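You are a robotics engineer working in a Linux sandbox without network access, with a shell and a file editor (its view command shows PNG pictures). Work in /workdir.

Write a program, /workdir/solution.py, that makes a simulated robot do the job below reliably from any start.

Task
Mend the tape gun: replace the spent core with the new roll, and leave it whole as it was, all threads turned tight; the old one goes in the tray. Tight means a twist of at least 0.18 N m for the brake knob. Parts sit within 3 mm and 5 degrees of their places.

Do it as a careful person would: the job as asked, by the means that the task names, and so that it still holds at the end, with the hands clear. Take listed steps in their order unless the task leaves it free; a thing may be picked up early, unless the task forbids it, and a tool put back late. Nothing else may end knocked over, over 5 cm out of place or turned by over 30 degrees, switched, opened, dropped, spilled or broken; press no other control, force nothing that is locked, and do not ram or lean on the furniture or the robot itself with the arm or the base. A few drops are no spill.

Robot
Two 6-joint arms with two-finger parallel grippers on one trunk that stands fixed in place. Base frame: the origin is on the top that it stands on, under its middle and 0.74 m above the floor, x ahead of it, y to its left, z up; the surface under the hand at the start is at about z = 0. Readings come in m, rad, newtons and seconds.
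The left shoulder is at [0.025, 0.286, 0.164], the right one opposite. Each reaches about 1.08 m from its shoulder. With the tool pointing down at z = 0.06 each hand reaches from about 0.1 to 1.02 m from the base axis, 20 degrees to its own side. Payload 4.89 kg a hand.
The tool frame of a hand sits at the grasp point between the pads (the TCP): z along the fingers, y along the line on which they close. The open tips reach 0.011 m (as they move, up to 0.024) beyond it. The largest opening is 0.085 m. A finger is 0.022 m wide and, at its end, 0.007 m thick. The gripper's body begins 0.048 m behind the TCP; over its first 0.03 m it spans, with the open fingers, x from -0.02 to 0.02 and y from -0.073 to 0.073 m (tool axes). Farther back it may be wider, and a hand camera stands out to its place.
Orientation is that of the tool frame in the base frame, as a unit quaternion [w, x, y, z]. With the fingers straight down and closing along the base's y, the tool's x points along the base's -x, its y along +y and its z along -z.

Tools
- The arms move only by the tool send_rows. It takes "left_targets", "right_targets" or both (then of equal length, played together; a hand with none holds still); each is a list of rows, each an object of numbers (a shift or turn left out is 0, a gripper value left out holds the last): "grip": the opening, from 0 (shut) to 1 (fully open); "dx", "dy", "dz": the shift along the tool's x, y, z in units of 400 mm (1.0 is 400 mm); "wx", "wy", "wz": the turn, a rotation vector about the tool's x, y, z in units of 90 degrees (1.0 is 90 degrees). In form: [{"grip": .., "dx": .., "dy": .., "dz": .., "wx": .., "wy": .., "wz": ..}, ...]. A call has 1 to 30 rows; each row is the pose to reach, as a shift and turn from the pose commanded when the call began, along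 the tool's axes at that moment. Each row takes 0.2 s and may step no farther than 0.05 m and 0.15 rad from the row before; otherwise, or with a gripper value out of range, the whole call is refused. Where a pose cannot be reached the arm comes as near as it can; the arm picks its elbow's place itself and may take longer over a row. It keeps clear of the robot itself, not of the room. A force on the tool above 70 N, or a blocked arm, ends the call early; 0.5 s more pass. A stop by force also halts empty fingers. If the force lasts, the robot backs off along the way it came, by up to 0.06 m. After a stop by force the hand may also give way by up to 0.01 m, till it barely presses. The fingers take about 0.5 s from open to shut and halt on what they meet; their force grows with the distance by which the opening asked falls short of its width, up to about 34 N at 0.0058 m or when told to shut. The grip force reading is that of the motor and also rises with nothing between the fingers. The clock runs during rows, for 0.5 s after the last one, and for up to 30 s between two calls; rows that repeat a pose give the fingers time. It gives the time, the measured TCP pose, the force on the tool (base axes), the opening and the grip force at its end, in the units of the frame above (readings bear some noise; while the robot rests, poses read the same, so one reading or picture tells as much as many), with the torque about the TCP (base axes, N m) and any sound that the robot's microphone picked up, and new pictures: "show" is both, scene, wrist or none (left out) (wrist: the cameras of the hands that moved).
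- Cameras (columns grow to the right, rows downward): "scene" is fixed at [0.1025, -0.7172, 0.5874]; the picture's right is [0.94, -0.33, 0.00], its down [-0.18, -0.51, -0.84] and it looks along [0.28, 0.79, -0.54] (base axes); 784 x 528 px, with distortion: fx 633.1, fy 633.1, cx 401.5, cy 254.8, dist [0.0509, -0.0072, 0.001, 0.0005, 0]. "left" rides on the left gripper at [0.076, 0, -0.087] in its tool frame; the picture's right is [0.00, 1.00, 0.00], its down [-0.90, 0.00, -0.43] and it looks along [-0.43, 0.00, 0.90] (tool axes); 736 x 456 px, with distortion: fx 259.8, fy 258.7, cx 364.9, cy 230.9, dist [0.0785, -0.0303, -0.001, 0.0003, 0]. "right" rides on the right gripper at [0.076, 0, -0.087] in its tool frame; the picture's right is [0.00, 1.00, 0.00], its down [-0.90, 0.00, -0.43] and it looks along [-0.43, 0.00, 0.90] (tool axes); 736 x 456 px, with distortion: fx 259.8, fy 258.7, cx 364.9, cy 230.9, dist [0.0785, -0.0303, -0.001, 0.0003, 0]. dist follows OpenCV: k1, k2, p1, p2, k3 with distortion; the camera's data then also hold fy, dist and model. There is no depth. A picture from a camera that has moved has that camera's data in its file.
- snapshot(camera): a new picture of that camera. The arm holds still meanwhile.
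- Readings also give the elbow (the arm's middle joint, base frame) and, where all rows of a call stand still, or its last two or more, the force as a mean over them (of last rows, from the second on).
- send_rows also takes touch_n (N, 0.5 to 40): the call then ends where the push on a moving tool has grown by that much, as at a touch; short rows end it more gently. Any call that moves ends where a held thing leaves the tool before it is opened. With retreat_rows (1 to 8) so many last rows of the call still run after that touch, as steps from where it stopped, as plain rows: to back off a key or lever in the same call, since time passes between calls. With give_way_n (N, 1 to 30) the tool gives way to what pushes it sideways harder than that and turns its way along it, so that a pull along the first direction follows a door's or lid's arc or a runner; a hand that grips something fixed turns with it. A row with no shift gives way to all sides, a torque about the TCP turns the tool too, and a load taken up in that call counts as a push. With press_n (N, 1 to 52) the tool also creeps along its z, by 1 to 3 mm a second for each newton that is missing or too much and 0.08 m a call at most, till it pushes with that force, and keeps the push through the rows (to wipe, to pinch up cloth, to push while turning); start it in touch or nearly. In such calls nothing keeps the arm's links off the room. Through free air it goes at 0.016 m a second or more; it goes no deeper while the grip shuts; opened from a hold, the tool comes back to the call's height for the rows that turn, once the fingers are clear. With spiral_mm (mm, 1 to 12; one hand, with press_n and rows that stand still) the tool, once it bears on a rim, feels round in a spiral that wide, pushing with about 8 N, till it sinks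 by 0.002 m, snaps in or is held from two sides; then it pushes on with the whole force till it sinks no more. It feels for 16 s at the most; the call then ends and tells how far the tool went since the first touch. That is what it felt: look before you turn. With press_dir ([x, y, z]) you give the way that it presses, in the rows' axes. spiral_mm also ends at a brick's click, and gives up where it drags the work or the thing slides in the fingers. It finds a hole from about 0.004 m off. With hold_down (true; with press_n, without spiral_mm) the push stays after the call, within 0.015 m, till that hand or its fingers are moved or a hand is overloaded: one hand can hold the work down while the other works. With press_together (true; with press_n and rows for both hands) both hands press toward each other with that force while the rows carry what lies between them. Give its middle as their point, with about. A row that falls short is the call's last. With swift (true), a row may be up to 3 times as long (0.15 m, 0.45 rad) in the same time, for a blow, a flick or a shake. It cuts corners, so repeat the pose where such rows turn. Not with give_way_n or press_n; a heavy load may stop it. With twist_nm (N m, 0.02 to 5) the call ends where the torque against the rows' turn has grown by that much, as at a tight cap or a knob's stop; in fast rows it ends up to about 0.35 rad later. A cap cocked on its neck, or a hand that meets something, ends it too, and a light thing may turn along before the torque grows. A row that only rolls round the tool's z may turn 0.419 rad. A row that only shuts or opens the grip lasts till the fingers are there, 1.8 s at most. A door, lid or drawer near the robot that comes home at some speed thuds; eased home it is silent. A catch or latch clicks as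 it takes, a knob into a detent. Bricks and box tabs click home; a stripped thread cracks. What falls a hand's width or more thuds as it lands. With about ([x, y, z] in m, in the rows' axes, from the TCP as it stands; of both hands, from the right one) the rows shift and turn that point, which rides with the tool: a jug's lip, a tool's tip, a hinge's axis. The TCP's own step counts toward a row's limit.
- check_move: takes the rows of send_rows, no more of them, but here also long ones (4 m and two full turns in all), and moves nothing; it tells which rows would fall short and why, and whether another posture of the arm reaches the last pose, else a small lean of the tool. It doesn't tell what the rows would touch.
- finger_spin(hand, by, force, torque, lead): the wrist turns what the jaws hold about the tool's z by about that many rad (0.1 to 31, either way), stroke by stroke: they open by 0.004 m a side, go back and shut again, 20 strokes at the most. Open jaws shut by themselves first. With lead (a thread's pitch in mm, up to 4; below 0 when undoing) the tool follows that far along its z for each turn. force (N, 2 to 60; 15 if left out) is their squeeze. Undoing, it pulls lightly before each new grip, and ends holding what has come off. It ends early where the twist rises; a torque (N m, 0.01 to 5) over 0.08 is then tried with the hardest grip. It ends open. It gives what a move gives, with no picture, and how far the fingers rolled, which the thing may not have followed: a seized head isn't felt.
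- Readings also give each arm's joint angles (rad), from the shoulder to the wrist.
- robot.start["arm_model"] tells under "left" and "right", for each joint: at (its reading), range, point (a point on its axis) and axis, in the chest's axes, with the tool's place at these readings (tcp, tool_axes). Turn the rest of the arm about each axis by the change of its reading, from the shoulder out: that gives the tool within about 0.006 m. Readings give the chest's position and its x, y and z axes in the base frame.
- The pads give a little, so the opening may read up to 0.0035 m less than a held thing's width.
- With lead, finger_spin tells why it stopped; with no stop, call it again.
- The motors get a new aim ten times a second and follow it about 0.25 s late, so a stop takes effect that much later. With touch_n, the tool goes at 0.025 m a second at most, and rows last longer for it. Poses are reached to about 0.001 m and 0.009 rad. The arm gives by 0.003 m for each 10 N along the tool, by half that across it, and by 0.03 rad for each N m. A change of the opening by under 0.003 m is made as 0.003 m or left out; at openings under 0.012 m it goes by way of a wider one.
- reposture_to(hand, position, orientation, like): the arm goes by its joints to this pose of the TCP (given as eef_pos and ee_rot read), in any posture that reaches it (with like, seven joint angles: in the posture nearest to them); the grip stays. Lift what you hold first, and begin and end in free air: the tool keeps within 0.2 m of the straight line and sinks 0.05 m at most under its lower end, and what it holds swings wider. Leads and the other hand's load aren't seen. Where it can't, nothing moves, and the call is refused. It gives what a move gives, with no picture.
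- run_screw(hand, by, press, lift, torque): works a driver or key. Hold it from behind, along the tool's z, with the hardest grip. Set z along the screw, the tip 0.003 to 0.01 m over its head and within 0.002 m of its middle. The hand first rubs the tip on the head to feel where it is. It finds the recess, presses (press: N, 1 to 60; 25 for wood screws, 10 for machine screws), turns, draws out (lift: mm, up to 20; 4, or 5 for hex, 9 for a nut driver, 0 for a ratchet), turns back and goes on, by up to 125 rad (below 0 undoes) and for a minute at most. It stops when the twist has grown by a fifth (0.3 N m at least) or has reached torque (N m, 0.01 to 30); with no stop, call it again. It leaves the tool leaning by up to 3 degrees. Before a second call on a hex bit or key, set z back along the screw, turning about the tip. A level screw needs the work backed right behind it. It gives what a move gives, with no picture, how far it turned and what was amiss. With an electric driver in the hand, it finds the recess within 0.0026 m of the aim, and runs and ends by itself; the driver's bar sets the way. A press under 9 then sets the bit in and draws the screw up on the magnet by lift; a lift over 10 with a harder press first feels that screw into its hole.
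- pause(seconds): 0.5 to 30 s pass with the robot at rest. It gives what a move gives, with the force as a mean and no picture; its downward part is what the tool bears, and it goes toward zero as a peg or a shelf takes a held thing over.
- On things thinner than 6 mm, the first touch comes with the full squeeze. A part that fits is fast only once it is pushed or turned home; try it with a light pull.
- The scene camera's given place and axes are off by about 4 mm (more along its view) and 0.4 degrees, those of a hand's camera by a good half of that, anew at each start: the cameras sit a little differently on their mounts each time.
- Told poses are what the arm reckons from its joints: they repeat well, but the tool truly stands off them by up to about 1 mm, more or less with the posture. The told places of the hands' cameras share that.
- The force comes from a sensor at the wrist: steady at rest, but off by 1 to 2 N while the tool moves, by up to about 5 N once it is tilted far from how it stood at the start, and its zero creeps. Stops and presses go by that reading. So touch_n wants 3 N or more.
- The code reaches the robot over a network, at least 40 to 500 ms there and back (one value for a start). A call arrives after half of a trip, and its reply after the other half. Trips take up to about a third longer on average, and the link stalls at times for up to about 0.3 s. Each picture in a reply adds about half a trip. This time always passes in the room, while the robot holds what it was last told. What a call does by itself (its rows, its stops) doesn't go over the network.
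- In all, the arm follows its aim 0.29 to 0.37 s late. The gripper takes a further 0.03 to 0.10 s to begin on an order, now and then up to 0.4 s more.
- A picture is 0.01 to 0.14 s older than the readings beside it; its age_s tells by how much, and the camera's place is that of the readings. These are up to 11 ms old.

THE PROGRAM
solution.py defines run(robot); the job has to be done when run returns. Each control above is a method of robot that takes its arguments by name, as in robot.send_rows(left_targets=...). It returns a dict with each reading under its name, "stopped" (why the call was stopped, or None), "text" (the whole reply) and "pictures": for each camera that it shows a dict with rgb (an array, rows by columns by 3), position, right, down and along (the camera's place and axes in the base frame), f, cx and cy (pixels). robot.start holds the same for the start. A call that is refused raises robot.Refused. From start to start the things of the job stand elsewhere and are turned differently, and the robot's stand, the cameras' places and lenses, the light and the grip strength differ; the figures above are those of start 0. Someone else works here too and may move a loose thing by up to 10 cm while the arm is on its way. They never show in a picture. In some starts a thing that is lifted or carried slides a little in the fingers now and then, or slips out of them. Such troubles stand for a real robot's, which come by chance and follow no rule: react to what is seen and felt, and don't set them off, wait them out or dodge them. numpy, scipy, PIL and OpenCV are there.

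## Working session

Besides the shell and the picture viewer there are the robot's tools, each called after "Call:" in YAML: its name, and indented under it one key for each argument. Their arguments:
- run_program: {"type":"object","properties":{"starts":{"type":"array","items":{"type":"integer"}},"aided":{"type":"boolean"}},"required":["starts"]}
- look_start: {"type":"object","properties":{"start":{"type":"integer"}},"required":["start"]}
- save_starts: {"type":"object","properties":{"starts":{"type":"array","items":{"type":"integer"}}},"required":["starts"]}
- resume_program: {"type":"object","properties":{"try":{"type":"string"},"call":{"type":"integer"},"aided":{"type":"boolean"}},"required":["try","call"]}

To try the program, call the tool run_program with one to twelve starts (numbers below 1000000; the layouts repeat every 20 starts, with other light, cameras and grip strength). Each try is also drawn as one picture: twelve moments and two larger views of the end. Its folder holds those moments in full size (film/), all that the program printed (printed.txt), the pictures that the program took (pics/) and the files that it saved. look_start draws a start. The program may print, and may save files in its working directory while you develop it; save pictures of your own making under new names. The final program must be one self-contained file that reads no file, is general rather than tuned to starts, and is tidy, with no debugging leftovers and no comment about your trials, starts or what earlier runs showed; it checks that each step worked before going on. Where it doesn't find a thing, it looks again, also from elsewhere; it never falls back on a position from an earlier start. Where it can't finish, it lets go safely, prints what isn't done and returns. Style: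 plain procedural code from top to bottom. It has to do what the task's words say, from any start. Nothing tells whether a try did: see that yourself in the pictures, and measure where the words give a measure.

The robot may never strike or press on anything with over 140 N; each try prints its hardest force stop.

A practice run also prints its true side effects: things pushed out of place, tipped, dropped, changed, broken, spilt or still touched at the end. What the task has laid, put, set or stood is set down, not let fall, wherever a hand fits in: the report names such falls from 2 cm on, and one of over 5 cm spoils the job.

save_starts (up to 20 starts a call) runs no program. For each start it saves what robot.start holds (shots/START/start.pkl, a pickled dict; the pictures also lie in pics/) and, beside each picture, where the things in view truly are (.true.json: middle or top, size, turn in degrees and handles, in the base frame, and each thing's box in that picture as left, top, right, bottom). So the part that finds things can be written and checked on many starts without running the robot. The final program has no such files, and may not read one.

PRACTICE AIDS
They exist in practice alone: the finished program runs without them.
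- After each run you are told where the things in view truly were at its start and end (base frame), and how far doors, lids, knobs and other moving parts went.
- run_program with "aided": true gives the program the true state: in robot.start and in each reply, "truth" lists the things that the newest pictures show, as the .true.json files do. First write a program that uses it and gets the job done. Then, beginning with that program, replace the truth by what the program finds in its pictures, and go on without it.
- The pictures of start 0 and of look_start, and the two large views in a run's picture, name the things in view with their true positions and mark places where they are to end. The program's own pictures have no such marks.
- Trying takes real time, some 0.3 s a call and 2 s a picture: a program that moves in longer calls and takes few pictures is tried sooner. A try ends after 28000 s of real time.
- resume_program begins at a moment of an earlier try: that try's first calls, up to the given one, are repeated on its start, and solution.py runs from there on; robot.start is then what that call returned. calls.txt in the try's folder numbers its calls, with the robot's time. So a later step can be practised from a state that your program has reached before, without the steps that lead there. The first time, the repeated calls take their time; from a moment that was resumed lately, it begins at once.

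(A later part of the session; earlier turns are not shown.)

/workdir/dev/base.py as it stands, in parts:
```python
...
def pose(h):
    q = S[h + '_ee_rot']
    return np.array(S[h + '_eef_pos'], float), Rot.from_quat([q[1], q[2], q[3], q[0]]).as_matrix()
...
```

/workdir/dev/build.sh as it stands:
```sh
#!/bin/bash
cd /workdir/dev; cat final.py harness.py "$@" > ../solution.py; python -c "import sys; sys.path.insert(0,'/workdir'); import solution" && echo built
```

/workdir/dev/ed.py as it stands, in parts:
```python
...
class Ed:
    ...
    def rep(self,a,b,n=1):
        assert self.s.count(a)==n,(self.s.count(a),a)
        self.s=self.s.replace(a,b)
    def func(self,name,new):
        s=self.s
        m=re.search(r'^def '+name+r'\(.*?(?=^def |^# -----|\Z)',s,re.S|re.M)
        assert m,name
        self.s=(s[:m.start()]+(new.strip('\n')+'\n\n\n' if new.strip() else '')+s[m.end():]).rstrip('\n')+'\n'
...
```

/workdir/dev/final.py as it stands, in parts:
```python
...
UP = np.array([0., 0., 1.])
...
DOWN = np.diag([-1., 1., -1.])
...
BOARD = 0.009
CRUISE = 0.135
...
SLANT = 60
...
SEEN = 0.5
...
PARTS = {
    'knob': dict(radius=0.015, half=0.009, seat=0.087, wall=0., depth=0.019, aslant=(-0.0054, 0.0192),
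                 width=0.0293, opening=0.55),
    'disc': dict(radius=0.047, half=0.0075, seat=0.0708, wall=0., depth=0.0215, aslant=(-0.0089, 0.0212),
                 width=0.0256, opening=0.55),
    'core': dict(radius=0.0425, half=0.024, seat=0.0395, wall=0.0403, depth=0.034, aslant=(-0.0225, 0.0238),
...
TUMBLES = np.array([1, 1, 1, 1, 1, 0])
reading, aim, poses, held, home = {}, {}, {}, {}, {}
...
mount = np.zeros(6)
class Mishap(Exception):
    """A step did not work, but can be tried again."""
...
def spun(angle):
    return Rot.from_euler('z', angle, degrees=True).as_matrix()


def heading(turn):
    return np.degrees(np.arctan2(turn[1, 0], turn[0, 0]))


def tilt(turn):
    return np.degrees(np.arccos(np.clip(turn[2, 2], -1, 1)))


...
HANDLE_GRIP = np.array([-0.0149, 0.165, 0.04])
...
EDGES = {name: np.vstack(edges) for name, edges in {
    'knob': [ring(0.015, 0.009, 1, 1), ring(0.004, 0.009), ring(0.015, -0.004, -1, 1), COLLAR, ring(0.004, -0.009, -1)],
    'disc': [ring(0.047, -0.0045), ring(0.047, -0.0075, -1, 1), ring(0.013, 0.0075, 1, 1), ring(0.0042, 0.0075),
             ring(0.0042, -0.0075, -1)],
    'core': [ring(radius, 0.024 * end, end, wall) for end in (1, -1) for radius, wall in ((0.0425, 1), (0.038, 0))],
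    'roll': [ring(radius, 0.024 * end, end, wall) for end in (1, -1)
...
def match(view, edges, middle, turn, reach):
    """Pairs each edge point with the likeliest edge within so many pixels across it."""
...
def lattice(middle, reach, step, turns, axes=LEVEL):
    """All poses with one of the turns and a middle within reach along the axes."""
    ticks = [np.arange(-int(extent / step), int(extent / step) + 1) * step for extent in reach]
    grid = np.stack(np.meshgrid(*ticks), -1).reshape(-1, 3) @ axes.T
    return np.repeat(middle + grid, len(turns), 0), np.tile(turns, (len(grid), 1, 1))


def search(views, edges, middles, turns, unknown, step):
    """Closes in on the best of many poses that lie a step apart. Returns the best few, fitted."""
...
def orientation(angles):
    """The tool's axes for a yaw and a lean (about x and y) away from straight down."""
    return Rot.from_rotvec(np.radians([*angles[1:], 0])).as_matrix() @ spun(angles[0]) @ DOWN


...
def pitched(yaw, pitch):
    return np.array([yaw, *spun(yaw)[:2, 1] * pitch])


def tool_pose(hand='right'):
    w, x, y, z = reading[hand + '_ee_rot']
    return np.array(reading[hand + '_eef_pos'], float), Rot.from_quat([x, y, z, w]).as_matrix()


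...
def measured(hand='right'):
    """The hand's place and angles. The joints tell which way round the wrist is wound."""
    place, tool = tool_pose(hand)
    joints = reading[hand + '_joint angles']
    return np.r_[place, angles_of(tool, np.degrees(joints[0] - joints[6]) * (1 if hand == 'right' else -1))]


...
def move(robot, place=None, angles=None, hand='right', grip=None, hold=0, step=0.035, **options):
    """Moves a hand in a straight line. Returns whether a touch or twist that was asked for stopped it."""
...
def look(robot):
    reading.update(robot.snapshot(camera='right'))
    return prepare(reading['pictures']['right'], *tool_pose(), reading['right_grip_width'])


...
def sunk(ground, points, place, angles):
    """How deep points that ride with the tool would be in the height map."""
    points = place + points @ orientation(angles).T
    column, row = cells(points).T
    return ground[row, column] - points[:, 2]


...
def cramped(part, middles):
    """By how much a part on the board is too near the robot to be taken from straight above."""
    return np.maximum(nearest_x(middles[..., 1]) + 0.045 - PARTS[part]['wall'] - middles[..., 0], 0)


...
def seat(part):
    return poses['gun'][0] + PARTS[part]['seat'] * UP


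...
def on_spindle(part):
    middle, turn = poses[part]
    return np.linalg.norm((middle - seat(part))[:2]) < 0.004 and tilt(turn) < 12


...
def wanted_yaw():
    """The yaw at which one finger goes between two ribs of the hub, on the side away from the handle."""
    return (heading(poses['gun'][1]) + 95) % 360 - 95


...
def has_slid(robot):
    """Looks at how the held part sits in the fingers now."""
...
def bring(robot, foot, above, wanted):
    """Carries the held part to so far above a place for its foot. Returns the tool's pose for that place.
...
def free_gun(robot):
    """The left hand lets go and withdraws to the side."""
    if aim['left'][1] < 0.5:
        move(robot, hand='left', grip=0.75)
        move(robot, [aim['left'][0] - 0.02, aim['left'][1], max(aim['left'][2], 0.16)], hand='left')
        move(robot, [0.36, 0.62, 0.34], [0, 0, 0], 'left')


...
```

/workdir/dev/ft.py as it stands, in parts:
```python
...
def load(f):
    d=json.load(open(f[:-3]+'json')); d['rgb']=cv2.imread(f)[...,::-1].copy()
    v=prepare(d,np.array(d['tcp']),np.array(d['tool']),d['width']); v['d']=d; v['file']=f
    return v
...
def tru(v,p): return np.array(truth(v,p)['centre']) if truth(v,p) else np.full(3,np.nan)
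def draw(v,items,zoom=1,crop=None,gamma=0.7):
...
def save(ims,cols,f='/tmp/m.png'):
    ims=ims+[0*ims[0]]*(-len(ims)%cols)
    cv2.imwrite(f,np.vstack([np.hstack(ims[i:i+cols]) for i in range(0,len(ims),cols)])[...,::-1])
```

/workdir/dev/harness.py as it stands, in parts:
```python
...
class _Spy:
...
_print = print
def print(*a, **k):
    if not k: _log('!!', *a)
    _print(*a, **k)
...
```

```bash
cd /workdir; cat > /tmp/slides.py <<'E'
import glob,re,sys
for f in sorted(glob.glob('runs/*/log.txt')):
    L=open(f).read().split('\n')
    for i,l in enumerate(L):
        if 'has_slid() True' in l or 'slipped out' in l:
            print('==',f.split('/')[1])
            k=i-1;out=[]
            while k>0 and len(out)<6:
                if re.match(r'\s*\. #\d+ \d+s',L[k]) or 'search' in L[k] or L[k].strip().startswith('>'): out.append(L[k].strip()[:150])
                k-=1
            print('\n'.join('   '+o for o in out[::-1])); print('   ',l.strip()[:150])
E
python3 /tmp/slides.py | head -330
```

```text
== 014_start103
   . #227 365s r [441.8 -84.8 36.9] [81.0 0.0 0.2] F[-0.5 0.1 0.1] T[-0.02 -0.08 0.01] w46.8 {'touch_n': 5}
   . #228 367s r [441.9 -84.9 36.9] [81.0 0.0 0.2] F[-0.6 0.4 0.2] T[-0.04 -0.08 0.00] w29.6
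   . #229 369s r [442.2 -84.8 131.6] [81.0 0.0 0.2] F[-0.3 0.3 -0.4] T[-0.03 -0.05 -0.01] w29.6
   . #230 373s r [407.0 22.7 131.1] [183.1 -0.1 0.2] F[-0.2 0.0 -0.2] T[0.02 -0.01 0.00] w29.6
   . #231 374s r [407.4 22.7 124.6] [183.0 -0.1 0.2] F[-0.3 -0.1 0.4] T[0.03 -0.05 0.00] w29.6
   = search() knob [410.9 22.9 110.5] h-177.0 t6.0 q0.63 TRUE [408 22 106] y-59 t0
    = has_slid() True expected [407.3 22.7 105.7] h101.9 t0.3
== 014_start103
   . #261 424s r [400.9 -95.8 37.7] [81.6 -0.2 0.0] F[0.2 0.1 0.6] T[-0.01 0.03 0.01] w46.4 {'touch_n': 5}
   . #262 425s r [400.9 -95.8 37.5] [81.6 -0.2 0.0] F[0.4 0.3 0.9] T[-0.04 0.06 0.00] w30.0
   . #263 427s r [401.0 -96.5 131.9] [81.6 -0.1 0.1] F[-0.3 0.5 -0.7] T[-0.05 -0.03 -0.01] w30.0
   . #264 431s r [407.1 21.8 131.7] [182.7 0.3 0.4] F[-0.7 0.2 0.1] T[-0.02 -0.11 -0.01] w30.0
   . #265 432s r [407.1 22.1 125.7] [182.7 0.3 0.4] F[-0.3 0.4 0.0] T[-0.06 -0.03 0.01] w30.0
   = search() knob [410.1 22.1 111.5] h-177.3 t5.3 q0.75 TRUE [407 22 107] y23 t1
    = has_slid() True expected [407.0 22.2 106.0] h101.2 t0.5
== 014_start104
   . #109 240s r [408.0 21.0 127.2] [80.5 -0.1 0.1] F[0.6 -0.3 -0.2] T[0.03 0.07 0.01] w46.7
   . #110 242s r [408.2 21.2 92.0] [80.5 -0.1 0.1] F[0.2 0.0 -0.1] T[0.00 0.02 0.01] w46.7 {'touch_n': 5}
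   . #111 244s r [408.2 21.2 92.1] [80.5 -0.1 0.1] F[0.1 -0.2 0.1] T[0.04 0.06 0.01] w26.0
   > set_down()
   . #112 246s r [407.8 21.1 131.5] [80.5 -0.2 0.1] F[0.1 -0.2 -1.3] T[0.03 0.01 0.00] w26.0
   . #113 247s r [344.3 -90.0 132.3] [80.5 0.1 -0.1] F[0.3 -0.2 -0.7] T[0.01 0.06 0.00] w0.0  stopped in row 5 (right hand): the held thing left the tool
    !! Trying to take the disc off: the disc slipped out of the fingers.
== 014_start104
   . #215 461s r [313.7 -144.9 73.1] [82.7 -0.1 -0.1] F[0.5 0.1 0.0] T[-0.02 0.06 0.00] w47.2
   . #216 463s r [312.9 -144.3 73.2] [82.1 -0.1 -0.1] F[0.0 -0.2 -0.2] T[0.02 -0.01 0.00] w47.2
   . #217 466s r [312.6 -145.2 37.6] [82.1 -0.1 -0.1] F[0.1 0.0 0.0] T[-0.01 0.02 0.00] w47.2 {'touch_n': 5}
   . #218 467s r [312.6 -145.2 37.6] [82.1 -0.1 -0.1] F[0.0 0.1 0.5] T[-0.02 -0.01 0.00] w25.6
   > slip_on(disc)
   . #219 469s r [312.0 -145.0 100.9] [82.1 0.1 -0.2] F[0.1 -0.3 -0.9] T[0.04 0.02 -0.02] w0.0  stopped in row 5 (right hand): the held thing left the to
    !! Trying to put the disc back: the disc slipped out of the fingers.
== 014_start105
   . #222 368s r [448.3 14.9 108.1] [81.0 -0.1 0.2] F[0.0 0.8 1.0] T[-0.10 -0.01 0.01] w21.1
   . #223 369s r [448.7 14.6 108.6] [80.5 -0.1 0.2] F[-0.6 0.8 1.4] T[-0.12 -0.09 0.00] w21.1
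   . #224 372s r [449.0 14.6 73.7] [80.5 0.3 -0.0] F[-0.2 -0.4 0.8] T[0.07 -0.04 0.01] w21.1 {'touch_n': 5}
   . #225 373s r [449.0 14.5 73.7] [80.5 0.3 -0.0] F[0.0 -0.5 1.0] T[0.07 -0.02 0.01] w5.5
   > set_down()
   . #226 374s r [448.9 14.8 135.7] [80.5 0.4 -0.1] F[-0.3 0.0 0.8] T[0.01 -0.04 -0.03] w0.0  stopped in row 5 (right hand): the held thing left the tool
    !! Trying to put the spent core in the tray: the core slipped out of the fingers.
== 014_start105
   . #371 623s r [291.7 -150.3 71.9] [77.8 -0.1 0.1] F[-0.3 0.3 0.2] T[-0.04 -0.05 0.00] w46.9
   . #373 624s r [291.6 -150.3 72.0] [77.8 -0.1 0.1] F[-0.5 0.2 0.4] T[-0.03 -0.09 -0.01] w46.9
   . #374 626s r [291.5 -150.5 37.6] [77.8 -0.1 0.1] F[-0.2 -0.3 1.3] T[0.04 -0.03 0.00] w46.9 {'touch_n': 5}
   . #375 627s r [291.5 -150.6 37.5] [77.7 -0.1 0.1] F[-0.3 0.0 1.3] T[0.00 -0.05 0.00] w29.9
   . #376 629s r [291.8 -150.2 132.7] [77.7 -0.1 0.2] F[-0.1 0.0 0.7] T[-0.01 -0.02 -0.03] w29.9
   . #377 631s r [336.6 -91.1 132.3] [114.2 -0.2 0.1] F[0.3 -0.8 0.7] T[0.10 0.00 -0.01] w0.0  heard: thud | stopped in row 6 (right hand): the held thin
    !! Trying to screw the knob back tight: the knob slipped out of the fingers.
== 014_start107
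   . #228 331s r [432.7 -86.0 37.2] [81.2 -0.3 0.0] F[0.2 0.9 1.1] T[-0.11 0.04 -0.01] w46.8 {'touch_n': 5}
   . #229 332s r [432.7 -86.1 37.2] [81.2 -0.3 0.0] F[0.0 1.1 1.1] T[-0.14 0.01 -0.01] w29.5
   . #230 334s r [433.3 -85.7 131.6] [81.2 -0.3 0.0] F[0.3 0.9 -0.4] T[-0.13 0.06 -0.02] w29.5
   . #231 338s r [409.6 21.4 130.9] [183.1 -0.2 -0.2] F[0.7 -0.4 0.0] T[0.05 0.13 -0.02] w29.5
   . #232 339s r [410.0 21.4 124.6] [183.0 -0.2 -0.3] F[0.2 0.3 1.0] T[-0.05 0.05 -0.01] w29.5
   = search() knob [413.7 21.3 110.4] h-177.0 t6.2 q0.82 TRUE [410 21 106] y-59 t0
    = has_slid() True expected [410.1 21.3 105.4] h101.9 t0.4
== 014_start108
   . #161 263s r [298.6 -241.9 98.2] [81.6 -0.1 -0.1] F[-0.3 0.0 0.0] T[0.01 -0.02 -0.01] w34.0
   . #162 265s r [298.8 -241.9 63.7] [81.6 -0.1 -0.1] F[-1.2 0.4 -0.6] T[-0.06 -0.18 0.02] w34.0 {'touch_n': 5}
   . #163 266s r [298.8 -241.9 63.7] [82.1 -0.1 -0.1] F[-1.8 -0.7 0.5] T[0.09 -0.23 0.02] w20.7
   > slip_on(roll)
   . #164 268s r [298.6 -241.7 158.5] [82.1 -0.2 -0.3] F[-0.5 0.4 -3.7] T[-0.08 -0.17 -0.01] w20.7
   . #165 270s r [361.9 -159.6 157.3] [82.1 -0.2 0.3] F[0.1 -0.4 -1.3] T[0.07 -0.02 0.00] w0.0  stopped in row 4 (right hand): the held thing left the to
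    !! Trying to put the new roll on: the roll slipped out of the fingers.
== 014_start108
   . #197 337s r [321.9 -214.3 63.1] [81.5 -0.2 -0.1] F[-1.3 -0.3 -0.6] T[0.08 -0.19 0.03] w20.7
   > slip_on(roll)
   . #198 339s r [321.5 -214.1 158.6] [81.5 0.1 -0.2] F[-0.5 0.0 -3.2] T[-0.01 -0.18 -0.01] w20.7
   . #199 342s r [457.2 -34.8 157.6] [81.5 0.1 -0.2] F[-1.0 -0.4 -3.4] T[0.04 -0.27 -0.01] w20.4
   . #200 343s r [456.8 -35.2 125.5] [81.5 0.1 -0.2] F[-0.2 -0.4 -2.9] T[0.04 -0.16 0.02] w20.4
   = search() roll [410.7 -28.5 89.4] h81.5 t0.7 q0.78 TRUE [411 -29 89] y-18 t1
    = has_slid() True expected [409.5 -28.1 95.3] h-0.2 t0.3
== 014_start109
   . #192 302s r [412.7 -290.3 72.5] [82.1 0.0 0.2] F[0.7 0.1 0.7] T[-0.01 0.11 0.03] w46.4
   . #193 303s r [412.5 -289.5 73.4] [82.1 0.0 0.2] F[0.7 0.0 0.3] T[0.01 0.12 0.03] w46.4
   . #194 305s r [412.2 -289.7 38.7] [82.1 0.2 -0.2] F[0.4 -0.4 0.4] T[0.06 0.07 0.02] w46.4 {'touch_n': 5}
   . #195 307s r [412.1 -289.6 38.2] [82.1 0.2 -0.2] F[0.8 -0.4 0.2] T[0.07 0.13 0.04] w25.9
   > slip_on(disc)
   . #196 309s r [412.1 -289.5 132.9] [82.1 0.0 -0.0] F[0.7 -0.2 -0.2] T[0.03 0.11 0.01] w0.0  stopped in row 7 (right hand): the held thing left the too
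    !! Trying to put the disc back: the disc slipped out of the fingers.
== 019_start215
   . #205 363s r [302.6 -149.5 97.9] [81.2 -0.2 0.0] F[0.0 0.0 0.1] T[0.00 0.01 -0.03] w34.3
   . #206 365s r [301.9 -148.5 98.0] [81.2 -0.2 0.0] F[-0.2 0.0 0.0] T[-0.01 -0.02 -0.05] w34.3
   . #207 367s r [302.5 -148.6 63.3] [81.2 -0.2 0.0] F[0.0 0.3 0.0] T[-0.04 0.01 -0.04] w34.3 {'touch_n': 5}
   . #208 368s r [302.4 -148.6 63.2] [81.4 -0.1 0.1] F[0.2 0.1 -0.3] T[0.07 -0.16 -0.02] w20.5
   > slip_on(roll)
   . #210 371s r [301.9 -148.7 157.8] [81.2 -0.0 -0.2] F[-0.3 0.1 -0.2] T[-0.03 -0.03 -0.05] w0.0  stopped in row 7 (right hand): the held thing left the
    !! Trying to put the new roll on: the roll slipped out of the fingers.
== 019_start219
   . #123 196s r [408.9 -27.8 92.0] [81.1 0.0 0.2] F[0.4 0.3 0.5] T[-0.06 0.07 0.02] w26.1
   > set_down()
   . #125 198s r [408.5 -27.8 132.0] [81.1 0.0 0.2] F[0.5 0.2 -0.7] T[-0.02 0.08 0.00] w26.1
   . #126 200s r [412.7 -237.9 131.5] [81.1 -0.1 0.1] F[0.6 0.8 -0.5] T[-0.11 0.11 0.01] w26.1
   . #127 201s r [413.1 -237.8 88.8] [81.1 0.0 0.2] F[0.5 0.5 0.3] T[-0.07 0.07 0.02] w26.1
   . #128 202s r [413.3 -237.6 74.0] [81.1 0.0 0.2] F[-0.1 0.5 0.5] T[-0.05 -0.02 0.02] w0.0 {'touch_n': 4} stopped in row 1 (right hand): the held thing
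    !! Trying to take the disc off: the disc slipped out of the fingers.
== 022_start213
   . #408 576s r [432.9 -193.0 135.4] [82.4 0.2 0.3] F[0.8 0.1 0.6] T[-0.02 0.12 0.00] w46.4
   . #409 578s r [432.3 -193.5 71.9] [82.5 0.2 -0.2] F[1.2 0.0 0.7] T[-0.02 0.16 0.00] w46.4
   . #411 580s r [432.2 -193.5 71.9] [82.5 0.2 -0.2] F[1.1 -0.1 0.5] T[-0.02 0.15 0.00] w46.4
   . #412 582s r [432.6 -192.8 36.8] [82.5 0.2 -0.2] F[0.3 0.1 0.5] T[-0.03 0.03 0.01] w46.4 {'touch_n': 5}
   . #413 583s r [432.7 -192.7 37.0] [82.5 0.3 -0.2] F[0.9 0.5 0.3] T[-0.07 0.14 0.01] w29.4
   . #414 585s r [432.1 -193.0 106.8] [82.5 0.2 -0.3] F[0.8 -0.2 0.0] T[0.04 0.12 -0.01] w0.0  stopped in row 6 (right hand): the held thing left the too
    !! the knob slipped out of the fingers
== 023_start304
   . #215 334s r [307.9 -85.1 38.5] [80.3 -0.0 -0.2] F[-1.4 -0.3 2.6] T[-0.06 -0.11 0.01] w26.0
   > slip_on(disc)
   . #217 336s r [307.2 -85.4 133.0] [80.3 -0.0 -0.2] F[0.0 0.2 -0.3] T[-0.03 -0.02 0.00] w26.0
   . #218 338s r [408.6 19.9 132.9] [80.3 -0.0 -0.2] F[-0.7 -0.2 -0.5] T[0.00 -0.14 0.02] w26.0
   . #219 339s r [408.6 19.6 129.9] [80.3 -0.0 -0.2] F[-0.2 0.1 -0.3] T[-0.03 -0.05 0.03] w26.0
   = search() disc [408.9 20.1 102.5] h80.3 t0.7 q0.74
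    = has_slid() True expected [408.7 19.6 108.0] h0.0 t0.2
== 032_start505
   . #184 358s r [460.7 -166.2 63.6] [81.6 0.0 -0.0] F[0.1 -0.6 0.7] T[0.17 0.14 0.03] w20.8
   > slip_on(roll)
   . #186 361s r [460.2 -166.2 158.1] [81.6 -0.1 -0.1] F[-0.2 -0.3 -2.2] T[0.03 -0.11 -0.04] w20.8
   . #187 364s r [457.5 13.9 158.4] [81.6 -0.1 -0.1] F[0.6 -0.7 -1.5] T[0.10 -0.02 -0.01] w20.4
   . #188 365s r [457.6 13.9 126.3] [81.6 -0.1 -0.1] F[-0.2 -0.1 -0.7] T[0.00 -0.12 -0.01] w20.4
   = search() roll [410.7 21.6 86.8] h81.6 t0.9 q0.74
    = has_slid() True expected [410.1 20.8 95.8] h0.0 t0.1
== 032_start507
   . #216 308s r [386.6 -182.8 37.8] [81.0 -0.3 -0.1] F[0.4 0.6 0.7] T[-0.07 0.02 0.02] w26.0
   > slip_on(disc)
   . #218 310s r [386.5 -183.0 132.4] [81.0 -0.2 -0.1] F[0.2 0.1 -0.3] T[0.01 0.04 -0.01] w26.0
   . #219 312s r [406.2 23.2 131.7] [81.0 -0.2 -0.1] F[0.2 -0.4 0.0] T[0.07 0.01 0.00] w26.0
   . #220 313s r [407.4 22.4 128.7] [81.0 -0.2 -0.1] F[0.0 -0.4 0.3] T[0.08 -0.02 0.01] w26.0
   = search() disc [406.4 21.0 102.6] h81.0 t0.1 q0.80
    = has_slid() True expected [407.4 22.3 107.4] h-0.0 t0.3
== 032_start513
   . #185 291s r [417.5 -246.3 62.9] [81.1 0.1 -0.2] F[0.3 -0.3 1.9] T[0.10 0.30 0.06] w20.8
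   > slip_on(roll)
   . #187 293s r [417.6 -246.5 156.8] [81.1 0.1 -0.3] F[-0.6 0.2 -3.6] T[-0.05 -0.15 0.00] w22.7
   . #188 295s r [457.0 -86.1 156.4] [81.1 0.1 -0.3] F[-0.1 0.3 -2.7] T[-0.06 -0.10 -0.01] w22.7
   . #189 296s r [458.2 -86.6 126.3] [81.1 0.2 -0.1] F[0.6 -1.6 0.5] T[0.04 0.03 0.04] w21.1
   = search() roll [410.8 -75.4 79.1] h81.1 t1.8 q0.63
    = has_slid() True expected [410.8 -79.0 96.4] h0.1 t0.3
```

```bash
cd /workdir; ls dev; cat dev/ed.py; cat dev/ft.py | head -60; for f in dev/x1.py dev/x2.py; do echo "--- $f"; head -50 $f; done
```

```text
base.py
build.sh
e1.py
e2.py
e3.py
e4.py
e5.py
e6.py
e7.py
ed.py
f1.py
f2.py
f3.py
final.py
final_v1.py
final_v2.py
final_v3.py
ft.py
g1.py
g2.py
g3.py
g4.py
g5.py
harness.py
lg.sh
mk.py
mont.py
per.py
sm.sh
t1.py
t2.py
t3.py
tf.py
th.py
tk.py
vis.py
x1.py
x2.py
x3.py
x4.py
x5.py
x6.py
x7.py
import re
class Ed:
    def __init__(self, f='/workdir/dev/final.py'): self.f=f; self.s=open(f).read()
    def rep(self,a,b,n=1):
        assert self.s.count(a)==n,(self.s.count(a),a)
        self.s=self.s.replace(a,b)
    def func(self,name,new):
        s=self.s
        m=re.search(r'^def '+name+r'\(.*?(?=^def |^# -----|\Z)',s,re.S|re.M)
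        assert m,name
        self.s=(s[:m.start()]+(new.strip('\n')+'\n\n\n' if new.strip() else '')+s[m.end():]).rstrip('\n')+'\n'
    def save(self): open(self.f,'w').write(self.s)
import glob, json, sys, time, numpy as np, cv2
import final as F
from final import *
np.set_printoptions(precision=1, suppress=True, linewidth=170)
NAME={'knob':'brake knob','disc':'keeper disc','core':'spent core','roll':'new roll','gun':'green tape gun','tray':'tray','leaflet':'leaflet'}
def load(f):
    d=json.load(open(f[:-3]+'json')); d['rgb']=cv2.imread(f)[...,::-1].copy()
    v=prepare(d,np.array(d['tcp']),np.array(d['tool']),d['width']); v['d']=d; v['file']=f
    return v
def V(d,pat): return [load(f) for f in sorted(glob.glob(f'{d}/{pat}.png'))]
def truth(v,p):
    for t in v['d']['truth'] or []:
        if t['name']==NAME[p]: return t
def tru(v,p): return np.array(truth(v,p)['centre']) if truth(v,p) else np.full(3,np.nan)
def draw(v,items,zoom=1,crop=None,gamma=0.7):
    im=np.clip(np.exp(v['log'])-30,0,255); im=((im/255)**gamma*255*(0.6+0.4*v['clear'][...,None])).astype('uint8')
    o=np.zeros(2)
    if crop is not None:
        o=np.clip(project(v,crop[0]).round()-crop[1],0,np.array(im.shape[1::-1])-2*crop[1]).astype(int); im=im[o[1]:o[1]+2*crop[1],o[0]:o[0]+2*crop[1]]
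    im=cv2.resize(im,None,fx=zoom,fy=zoom,interpolation=cv2.INTER_CUBIC)
    for k,(e,c,R) in enumerate(items):
        e=e[facing(e,((camera(v)[0]-c)@R)[None])[0]]
        for u in (project(v,c+e[:,:3]@R.T)-o+0.5)*zoom-0.5:
            if np.abs(u).max()<5000: cv2.circle(im,tuple(u.round().astype(int)),int(zoom>1.5),[(255,0,255),(0,255,255),(255,60,0)][k%3],-1)
    return im
def save(ims,cols,f='/tmp/m.png'):
    ims=ims+[0*ims[0]]*(-len(ims)%cols)
    cv2.imwrite(f,np.vstack([np.hstack(ims[i:i+cols]) for i in range(0,len(ims),cols)])[...,::-1])
--- dev/x1.py
def _x(robot):
    reading.update(robot.start); aim.update(left=measured('left'), right=measured('right'))
    def st(tag, n=4):
        T = []
        for i in range(n):
            r = robot.robot.pause(seconds=0.8); T.append(r['right_wrist_torque'][2])
        t = {x['name']: x for x in robot.robot.snapshot(camera='right')['truth']}
        _log(f"## {tag} hand {measured()[3]:.1f} knob-gun {t['brake knob']['yaw'] - t['green tape gun']['yaw']:.0f} gun {t['green tape gun']['yaw']} T {T} gf {reading['right_gripper_force']}")
    align(robot, [0.4112, -0.0298, 0.106], [0, 0, 0]); move(robot, grip=0); move(robot, angles=[70, 0, 0]); move(robot, grip=0.5)
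    align(robot, [0.4112, -0.0298, 0.106], [170, 0, 0]); st('open', 2); move(robot, grip=0); st('shut', 2)
    for i in range(1, 19):
        move(robot, angles=[170 - 30 - 7 * i, 0, 0]); st('turn')
    move(robot, grip=0.5); st('open', 2)
    for tq in (0.4, 0.5, 0.7):
        align(robot, [0.4112, -0.0298, 0.106], [110, 0, 0])
        reading.update(robot.finger_spin(hand='right', by=3., force=20, torque=tq, lead=1.25)); aim['right'] = measured(); _log('##', reading['stopped']); st(f'spin{tq}', 1)
def run(robot): _x(_Spy(robot))
--- dev/x2.py
def _x(robot):
    reading.update(robot.start); aim.update(left=measured('left'), right=measured('right'))
    move(robot, [0.35, -0.15, 0.2], [0, 0, 0])
    first = True
    for x, y in ((0.25, -0.15), (0.35, -0.15), (0.45, -0.15), (0.25, -0.35), (0.4, -0.35), (0.3, 0.1), (0.35, 0.29)):
        for pitch in (60, -30):
            out = ''
            for yaw in range(-120, 200, 20):
                r = robot.check_move(right_targets=rows_between(aim['right'], np.r_[x, y, 0.035, pitched(yaw, pitch)], np.arange(1, 9) / 8))
                if first: _log(r); first = False
                _log('##', x, y, pitch, yaw, r['text'][:400].replace('\n', ' | '))
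def run(robot): _x(_Spy(robot))
```

```bash
cd /workdir; cat > dev/x7.py <<'E'


def _restore(f):
    d = json.load(open(f))
    mount[:] = d['mount']
    poses.update({k: (np.array(v[0]), np.array(v[1])) for k, v in d['poses'].items()})


def run(robot):
    robot = _Spy(robot)
    reading.update(robot.start)
    aim.update(left=measured('left'), right=measured('right'))
    look(robot)
    _print(reading['truth'])
    move(robot, [0.457, -0.2, 0.19])
    look(robot)
    _print(reading['truth'])
E
dev/build.sh x7.py
```

```text
built
```

Call:
resume_program:
  try: "032_start513"
  call: 187
  aided: true

```text
start 513: the program ran to its end; ended at 295 s after 3 calls; force stops 0; side effects: reload roll is still touched; picture: runs/035_start513/film.png
truly, at the start (base frame, m): new roll middle [0.369, -0.239, 0.033], turned 74.0 degrees; keeper disc middle [0.407, -0.08, 0.071], turned 80.0 degrees; brake knob middle [0.407, -0.08, 0.087], turned 80.0 degrees; spent core middle [0.407, -0.08, 0.04], turned 80.0 degrees; reload scrap top [0.352, 0.19, 0.013], turned -90.0 degrees; leaflet middle [0.603, -0.1, 0.142], turned -90.0 degrees; tray middle [0.352, 0.19, 0.024], turned -90.0 degrees; green tape gun middle [0.335, -0.029, 0.05], turned 80.0 degrees; tape gun kit board middle [0.432, -0.1, 0.005], turned -90.0 degrees
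truly, at the end (base frame, m): new roll middle [0.418, -0.192, 0.141], turned 73.0 degrees; keeper disc middle [0.239, -0.171, 0.017], turned 80.0 degrees; brake knob middle [0.457, -0.17, 0.018], turned -161.0 degrees; spent core middle [0.355, 0.191, 0.037], turned 79.0 degrees; reload scrap top [0.352, 0.19, 0.013], turned -90.0 degrees; leaflet middle [0.603, -0.1, 0.142], turned -90.0 degrees; tape gun kit board middle [0.432, -0.1, 0.005], turned -90.0 degrees; green tape gun middle [0.337, -0.029, 0.05], turned 81.0 degrees; tray middle [0.352, 0.19, 0.024], turned -90.0 degrees
[{'name': 'new roll', 'centre': [0.378, -0.24, 0.107], 'size': [0.116, 0.116, 0.048], 'yaw': 73.0, 'tilt': 16, 'foot_top_z': [0.066, 0.148]}, {'name': 'keeper disc', 'centre': [0.239, -0.171, 0.017], 'size': [0.094, 0.094, 0.015], 'yaw': 80.0, 'tilt': 0, 'foot_top_z': [0.009, 0.024]}, {'name': 'brake knob', 'centre': [0.457, -0.17, 0.018], 'size': [0.03, 0.029, 0.018], 'yaw': -161.0, 'tilt': 0, 'foot_top_z': [0.009, 0.027]}, {'name': 'spent core', 'centre': [0.355, 0.191, 0.037], 'size': [0.085, 0.085, 0.048], 'yaw': 79.0, 'tilt': 0, 'foot_top_z': [0.013, 0.061]}, {'name': 'reload scrap', 'top': [0.352, 0.19, 0.013], 'size': [0.144, 0.134], 'yaw': -90.0}, {'name': 'tape gun kit board', 'centre': [0.432, -0.1, 0.005], 'size': [0.9, 0.54, 0.009], 'yaw': -90.0, 'tilt': 0, 'foot_top_z': [0.0, 0.009]}, {'name': 'leaflet', 'centre': [0.603, -0.1, 0.142], 'size': [0.42, 0.193, 0.265], 'yaw': -90.0, 'tilt': 0, 'foot_top_z': [0.009, 0.274]}, {'name': 'green tape gun', 'centre': [0.337, -0.029, 0.05], 'size': [0.165, 0.248, 0.082], 'yaw': 81.0, 'tilt': 0, 'foot_top_z': [0.009, 0.091]}]
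[{'name': 'new roll', 'centre': [0.418, -0.192, 0.141], 'size': [0.116, 0.116, 0.048], 'yaw': 73.0, 'tilt': 16, 'foot_top_z': [0.1, 0.182]}, {'name': 'keeper disc', 'centre': [0.239, -0.171, 0.017], 'size': [0.094, 0.094, 0.015], 'yaw': 80.0, 'tilt': 0, 'foot_top_z': [0.009, 0.024]}, {'name': 'brake knob', 'centre': [0.457, -0.17, 0.018], 'size': [0.03, 0.029, 0.018], 'yaw': -161.0, 'tilt': 0, 'foot_top_z': [0.009, 0.027]}, {'name': 'spent core', 'centre': [0.355, 0.191, 0.037], 'size': [0.085, 0.085, 0.048], 'yaw': 79.0, 'tilt': 0, 'foot_top_z': [0.013, 0.061]}, {'name': 'reload scrap', 'top': [0.352, 0.19, 0.013], 'size': [0.144, 0.134], 'yaw': -90.0}, {'name': 'leaflet', 'centre': [0.603, -0.1, 0.142], 'size': [0.42, 0.193, 0.265], 'yaw': -90.0, 'tilt': 0, 'foot_top_z': [0.009, 0.274]}, {'name': 'tape gun kit board', 'centre': [0.432, -0.1, 0.005], 'size': [0.9, 0.54, 0.009], 'yaw': -90.0, 'tilt': 0, 'foot_top_z': [0.0, 0.009]}, {'name': 'green tape gun', 'centre': [0.337, -0.029, 0.05], 'size': [0.165, 0.248, 0.082], 'yaw': 81.0, 'tilt': 0, 'foot_top_z': [0.009, 0.091]}, {'name': 'tray', 'centre': [0.352, 0.19, 0.024], 'size': [0.15, 0.14, 0.03], 'yaw': -90.0, 'tilt': 0, 'foot_top_z': [0.009, 0.039]}]
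```

```bash
cd /workdir/dev; cat > /tmp/t_slid.py <<'E'
import sys; sys.path.insert(0,'/workdir/dev')
from ft import *
import re
def old(v,part,middle,turn):
    turns = [turn @ Rot.from_euler('y', angle, degrees=True).as_matrix() for angle in range(-30, 31, 3)]
    return search([v], EDGES[part], *lattice(middle, (0.014, 0, 0.014), 0.002, turns, turn), np.array([1, 0.3, 1, 0, 1, 0]), 0.002)[0]
def new(v,part,middle,turn):
    turns = [turn @ Rot.from_rotvec(np.radians([a,b,0])).as_matrix() for a in range(-24, 25, 6) for b in range(-24,25,6)]
    return search([v], EDGES[part], *lattice(middle-0.012*turn[:,2], (0.012, 0.012, 0.016), 0.004, turns, turn), TUMBLES, 0.004)[0]
m=json.load(open('/workdir/runs/032_start513/v030.json'))['mount']
ims=[]
for f in ('v001','v002'):
    v=load(f'/workdir/runs/035_start513/{f}.png'); mount[:]=m
    tcp,tool=np.array(v['d']['tcp']),np.array(v['d']['tool'])
    middle,turn=tcp+tool@[0,0.048,0.03],tool@DOWN
    if np.linalg.norm(middle-tru(v,'roll'))>0.05: middle=tcp+tool@[0,-0.048,0.03]
    its=[]
    for fn in (old,new):
        t=time.time(); c,R,q=fn(v,'roll',middle,turn); print(f,fn.__name__,middle*1e3,c*1e3,tilt(R).round(1),q.round(2),tru(v,'roll')*1e3,round(time.time()-t,1)); its.append((EDGES['roll'],c,R))
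    ims.append(draw(v,its))
save(ims,2)
E
python3 /tmp/t_slid.py
```

```text
v001 old [ 370.2 -239.1  126.5] [ 371.2 -231.6  122.1] 18.9 0.3 [ 378. -240.  107.] 0.1
v001 new [ 370.2 -239.1  126.5] [ 378.7 -239.1  107.5] 16.0 0.81 [ 378. -240.  107.] 0.5
v002 old [ 410.4 -191.1  159.8] [ 409.5 -193.2  144. ] 3.7 0.29 [ 418. -192.  141.] 0.1
v002 new [ 410.4 -191.1  159.8] [ 418.7 -191.8  140.8] 15.9 0.83 [ 418. -192.  141.] 0.5
```

View /tmp/m.png

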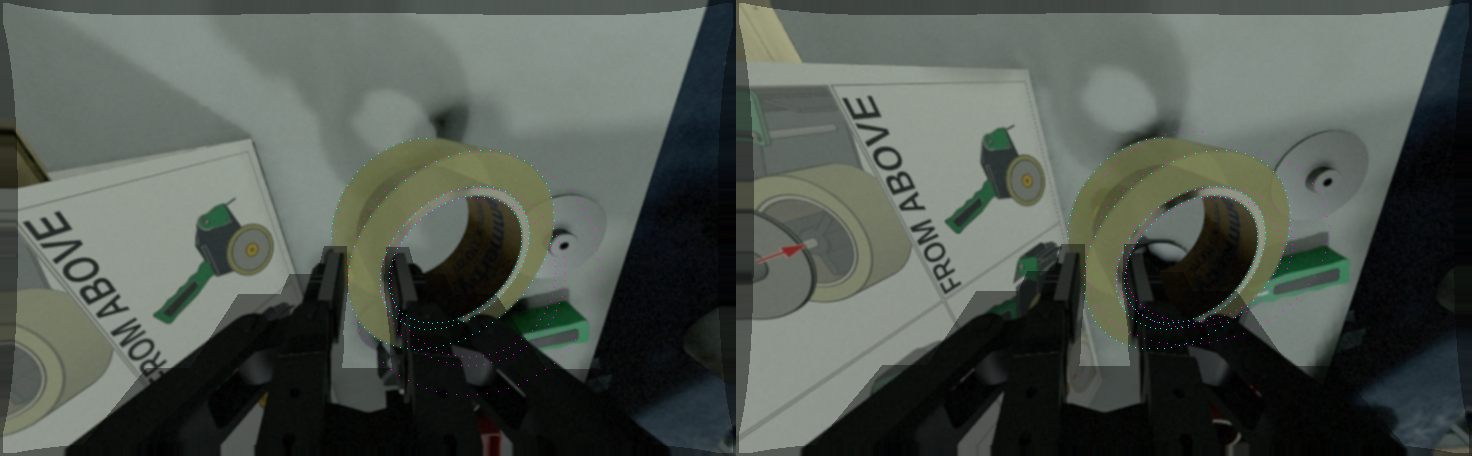

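```bash
cd /workdir/dev; cp final.py final_v4.py; cat > /tmp/e.py <<'E'
import sys; sys.path.insert(0,'/workdir/dev')
from ed import Ed
e=Ed()
e.rep("""# aslant: the tool's x and z of the middle when the hand takes the part at SLANT to its axis.
""","""# aslant: the tool's x and z of the middle when the hand takes the part at SLANT to its axis.
# sag: how much lower the part can come to hang in the fingers without leaving them.
""")
e.rep("width=0.0293, opening=0.55)","width=0.0293, opening=0.55, sag=0.013)")
e.rep("width=0.0256, opening=0.55)","width=0.0256, opening=0.55, sag=0.012)")
e.rep("width=0.0054, opening=0.25)","width=0.0054, opening=0.25, sag=0.018)")
e.rep("width=0.0207, opening=0.4)","width=0.0207, opening=0.4, sag=0.045)")
e.rep("""    height = 0.012 + max(sunk(ground, points, between[:3] * [1, 1, 0], between[3:]).max()
                         for leg in zip(stops, stops[1:]) for between in np.linspace(*leg, 40))
    height = height if held else max(height, CRUISE)
""","""    height = max(sunk(ground, points, between[:3] * [1, 1, 0], between[3:]).max()
                 for leg in zip(stops, stops[1:]) for between in np.linspace(*leg, 40))
    height = height + PARTS[held['part']]['sag'] if held else max(height + 0.012, CRUISE)
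""")
e.rep("[(hub + turn @ HANDLE_GRIP, 0.19 if part == 'knob' else 0),","[(handle(), 0.19 if part == 'knob' else 0),")
e.rep("""def stands_at(views, name, place, swing):""","""def note_stand(name, middle, turn):
    \"\"\"Records a new pose of the gun or the tray. The parts on the gun's spindle go along with it.\"\"\"
    for part in [part for part in PARTS if name == 'gun' and on_spindle(part)]:
        poses[part] = poses[part][0] + middle - poses[name][0], poses[part][1]
    poses[name] = middle, turn


def stands_at(views, name, place, swing):""")
e.rep("""        for part in [part for part in PARTS if name == 'gun' and on_spindle(part)]:
            poses[part] = poses[part][0] + pose[0] - poses[name][0], poses[part][1]
        poses[name] = tuple(pose)
    return shown > 0.9 * SEEN""","""        note_stand(name, *pose)
    return shown > 0.9 * SEEN""")
e.rep("""def measure(views, part, middle, turn):""","""def handle():
    return poses['gun'][0] + poses['gun'][1] @ HANDLE_GRIP


def measure(views, part, middle, turn):""")
e.func('laid_out','''
def laid_out(part):
    """Whether a part stands upright on the board, clear of the gun's hub and handy to take.

    The knob is taken while the left hand holds the gun, so it has to be well away from the handle too."""
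    middle, turn = poses[part]
    return (tilt(turn) < 4 and middle[2] < BOARD + PARTS[part]['half'] + 0.003 and not cramped(part, middle)
            and np.linalg.norm((middle - seat(part))[:2]) > PARTS[part]['radius'] + 0.065
            and (part != 'knob' or np.linalg.norm((middle - handle())[:2]) > 0.165))
''')
e.func('has_slid','''
def has_slid(robot):
    """Looks at how the held part sits in the fingers now. One that has tipped in them has to be taken anew."""
    part, views = held['part'], [look(robot)]
    place, tool = tool_pose()
    middle, turn = place + tool @ held['middle'], tool @ DOWN
    turns = [turn @ Rot.from_euler('y', angle, degrees=True).as_matrix() for angle in range(-30, 31, 3)]
    now, turned, shown = search(views, EDGES[part], *lattice(middle, (0.014, 0, 0.014), 0.002, turns, turn),
                                np.array([1, 0.3, 1, 0, 1, 0]), 0.002)[0]
    if shown < SEEN and PARTS[part]['wall']:
        turns = [turn @ orientation([0, x, y]) @ DOWN for x in range(-24, 25, 6) for y in range(-24, 25, 6)]
        lower = lattice(middle - 0.012 * UP, (0.012, 0.012, 0.016), 0.004, turns)
        now, turned, shown = search(views, EDGES[part], *lower, TUMBLES, 0.004)[0]
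    shift = (now - middle) @ tool
    most_shift, most_turn = (0.01, 12) if part == 'knob' else (0.0035, 3.5)
    slid = (abs(shift @ [0.8, 0, 0.6]) > 0.0022 or np.linalg.norm(shift) > most_shift
            or tilt(turn.T @ turned) > most_turn)
    if slid and shown > SEEN:
        held.update(middle=(now - place) @ tool, turn=tool.T @ turned)
        if shift[2] > 0.012:
            raise Mishap(f'the {part} hangs by the very fingertips')
    return slid
''')
e.rep('''"""Looks at how the held part sits in the fingers now. One that has tipped in them has to be taken anew."""''',
      '''"""Looks at how the held part sits in the fingers now. One that is nearly out of them has to be taken anew."""''')
e.func('hold_gun','''
def ease_back(robot):
    """The left hand slides the gun back to where it stood at first."""
    (hub, turn), (first_hub, first_turn) = poses['gun'], home['gun']
    back = first_turn @ turn.T
    angles = pitched(aim['left'][3] + heading(back), -12)
    if not move(robot, first_hub + back @ (aim['left'][:3] - hub), angles, 'left', step=0.003, touch_n=10):
        note_stand('gun', first_hub, first_turn)


def hold_gun(robot):
    """The left hand takes the gun by its handle and holds it at its first place."""
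    if aim['left'][2] > 0.06:
        place, yaw = handle(), (heading(poses['gun'][1]) - 69 + 90) % 180 - 90
        move(robot, place + [0, 0.12, 0.18], [yaw, 0, 0], 'left', grip=0.75)
        move(robot, place + spun(yaw) @ [-0.02, 0, 0.08], pitched(yaw, -12), 'left')
        stopped = move(robot, place, hand='left', touch_n=6)
        move(robot, hand='left', grip=0.75 if stopped else 0)
        if not 0.025 < reading['left_grip_width'] < 0.048:
            raise Mishap('the left hand did not get hold of the gun')
        ease_back(robot)


def OLD():
''')
import re
e.s=re.sub(r'def OLD\(\):\n+def ease_back\(robot\):.*?(?=def free_gun)','',e.s,flags=re.S)
e.rep("""    foot = seat(part) - PARTS[part]['half'] * UP
    place, angles = bring(robot, foot, rim + 0.008, wanted_yaw())
    if has_slid(robot):
        place, angles = bring(robot, foot, rim + 0.008, wanted_yaw())
""","""    foot, above = seat(part) - PARTS[part]['half'] * UP, rim + PARTS[part]['sag']
    place, angles = bring(robot, foot, above, wanted_yaw())
    if has_slid(robot):
        place, angles = bring(robot, foot, above, wanted_yaw())
""")
e.rep("""    move(robot, [*aim['right'][:2], max(aim['right'][2], 0.22)])
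    free_gun(robot)
""","""    try:
        move(robot, [*aim['right'][:2], max(aim['right'][2], 0.22)])
    finally:
        free_gun(robot)
""")
e.save()
E
python3 /tmp/e.py; diff final_v4.py final.py
```

```text
24a25
> # sag: how much lower the part can come to hang in the fingers without leaving them.
27c28
<                  width=0.0293, opening=0.55),
---
>                  width=0.0293, opening=0.55, sag=0.013),
29c30
<                  width=0.0256, opening=0.55),
---
>                  width=0.0256, opening=0.55, sag=0.012),
31c32
<                  width=0.0054, opening=0.25),
---
>                  width=0.0054, opening=0.25, sag=0.018),
33c34
<                  width=0.0207, opening=0.4),
---
>                  width=0.0207, opening=0.4, sag=0.045),
511,513c512,514
<     height = 0.012 + max(sunk(ground, points, between[:3] * [1, 1, 0], between[3:]).max()
<                          for leg in zip(stops, stops[1:]) for between in np.linspace(*leg, 40))
<     height = height if held else max(height, CRUISE)
---
>     height = max(sunk(ground, points, between[:3] * [1, 1, 0], between[3:]).max()
>                  for leg in zip(stops, stops[1:]) for between in np.linspace(*leg, 40))
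>     height = height + PARTS[held['part']]['sag'] if held else max(height + 0.012, CRUISE)
536c537
<     for place, gap in [(hub + turn @ HANDLE_GRIP, 0.19 if part == 'knob' else 0), *[(spot, 0.09) for spot in shunned]]:
---
>     for place, gap in [(handle(), 0.19 if part == 'knob' else 0), *[(spot, 0.09) for spot in shunned]]:
603a605,611
> def note_stand(name, middle, turn):
>     """Records a new pose of the gun or the tray. The parts on the gun's spindle go along with it."""
>     for part in [part for part in PARTS if name == 'gun' and on_spindle(part)]:
>         poses[part] = poses[part][0] + middle - poses[name][0], poses[part][1]
>     poses[name] = middle, turn
> 
> 
611,613c619
<         for part in [part for part in PARTS if name == 'gun' and on_spindle(part)]:
<             poses[part] = poses[part][0] + pose[0] - poses[name][0], poses[part][1]
<         poses[name] = tuple(pose)
---
>         note_stand(name, *pose)
632a639,642
> def handle():
>     return poses['gun'][0] + poses['gun'][1] @ HANDLE_GRIP
> 
> 
713c723,725
<     """Whether a part stands upright on the board, clear of the gun's hub and handy to take."""
---
>     """Whether a part stands upright on the board, clear of the gun's hub and handy to take.
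> 
>     The knob is taken while the left hand holds the gun, so it has to be well away from the handle too."""
716c728,729
<             and np.linalg.norm((middle - seat(part))[:2]) > PARTS[part]['radius'] + 0.065)
---
>             and np.linalg.norm((middle - seat(part))[:2]) > PARTS[part]['radius'] + 0.065
>             and (part != 'knob' or np.linalg.norm((middle - handle())[:2]) > 0.165))
781,782c794,796
<     """Looks at how the held part sits in the fingers now."""
<     part, (place, tool) = held['part'], tool_pose()
---
>     """Looks at how the held part sits in the fingers now. One that is nearly out of them has to be taken anew."""
>     part, views = held['part'], [look(robot)]
>     place, tool = tool_pose()
785c799
<     now, turned, shown = search([look(robot)], EDGES[part], *lattice(middle, (0.014, 0, 0.014), 0.002, turns, turn),
---
>     now, turned, shown = search(views, EDGES[part], *lattice(middle, (0.014, 0, 0.014), 0.002, turns, turn),
786a801,804
>     if shown < SEEN and PARTS[part]['wall']:
>         turns = [turn @ orientation([0, x, y]) @ DOWN for x in range(-24, 25, 6) for y in range(-24, 25, 6)]
>         lower = lattice(middle - 0.012 * UP, (0.012, 0.012, 0.016), 0.004, turns)
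>         now, turned, shown = search(views, EDGES[part], *lower, TUMBLES, 0.004)[0]
792a811,812
>         if shift[2] > 0.012:
>             raise Mishap(f'the {part} hangs by the very fingertips')
825a846,854
> def ease_back(robot):
>     """The left hand slides the gun back to where it stood at first."""
>     (hub, turn), (first_hub, first_turn) = poses['gun'], home['gun']
>     back = first_turn @ turn.T
>     angles = pitched(aim['left'][3] + heading(back), -12)
>     if not move(robot, first_hub + back @ (aim['left'][:3] - hub), angles, 'left', step=0.003, touch_n=10):
>         note_stand('gun', first_hub, first_turn)
> 
> 
827c856
<     """The left hand takes the gun by its handle."""
---
>     """The left hand takes the gun by its handle and holds it at its first place."""
829,830c858
<         hub, turn = poses['gun']
<         place, yaw = hub + turn @ HANDLE_GRIP, (heading(turn) - 69 + 90) % 180 - 90
---
>         place, yaw = handle(), (heading(poses['gun'][1]) - 69 + 90) % 180 - 90
837,845c865
< 
< 
< def ease_back(robot):
<     """The left hand slides the gun back by the little that it has crept during the work."""
<     (hub, turn), (first_hub, first_turn) = poses['gun'], home['gun']
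<     back = first_turn @ turn.T
<     if np.linalg.norm(first_hub - hub) < 0.015 and abs(heading(back)) < 12:
<         angles = pitched(aim['left'][3] + heading(back), -12)
<         move(robot, first_hub + back @ (aim['left'][:3] - hub), angles, 'left', step=0.003, touch_n=10)
---
>         ease_back(robot)
935,936c955,956
<     foot = seat(part) - PARTS[part]['half'] * UP
<     place, angles = bring(robot, foot, rim + 0.008, wanted_yaw())
---
>     foot, above = seat(part) - PARTS[part]['half'] * UP, rim + PARTS[part]['sag']
>     place, angles = bring(robot, foot, above, wanted_yaw())
938c958
<         place, angles = bring(robot, foot, rim + 0.008, wanted_yaw())
---
>         place, angles = bring(robot, foot, above, wanted_yaw())
1032,1033c1052,1055
<     move(robot, [*aim['right'][:2], max(aim['right'][2], 0.22)])
<     free_gun(robot)
---
>     try:
>         move(robot, [*aim['right'][:2], max(aim['right'][2], 0.22)])
>     finally:
>         free_gun(robot)
```

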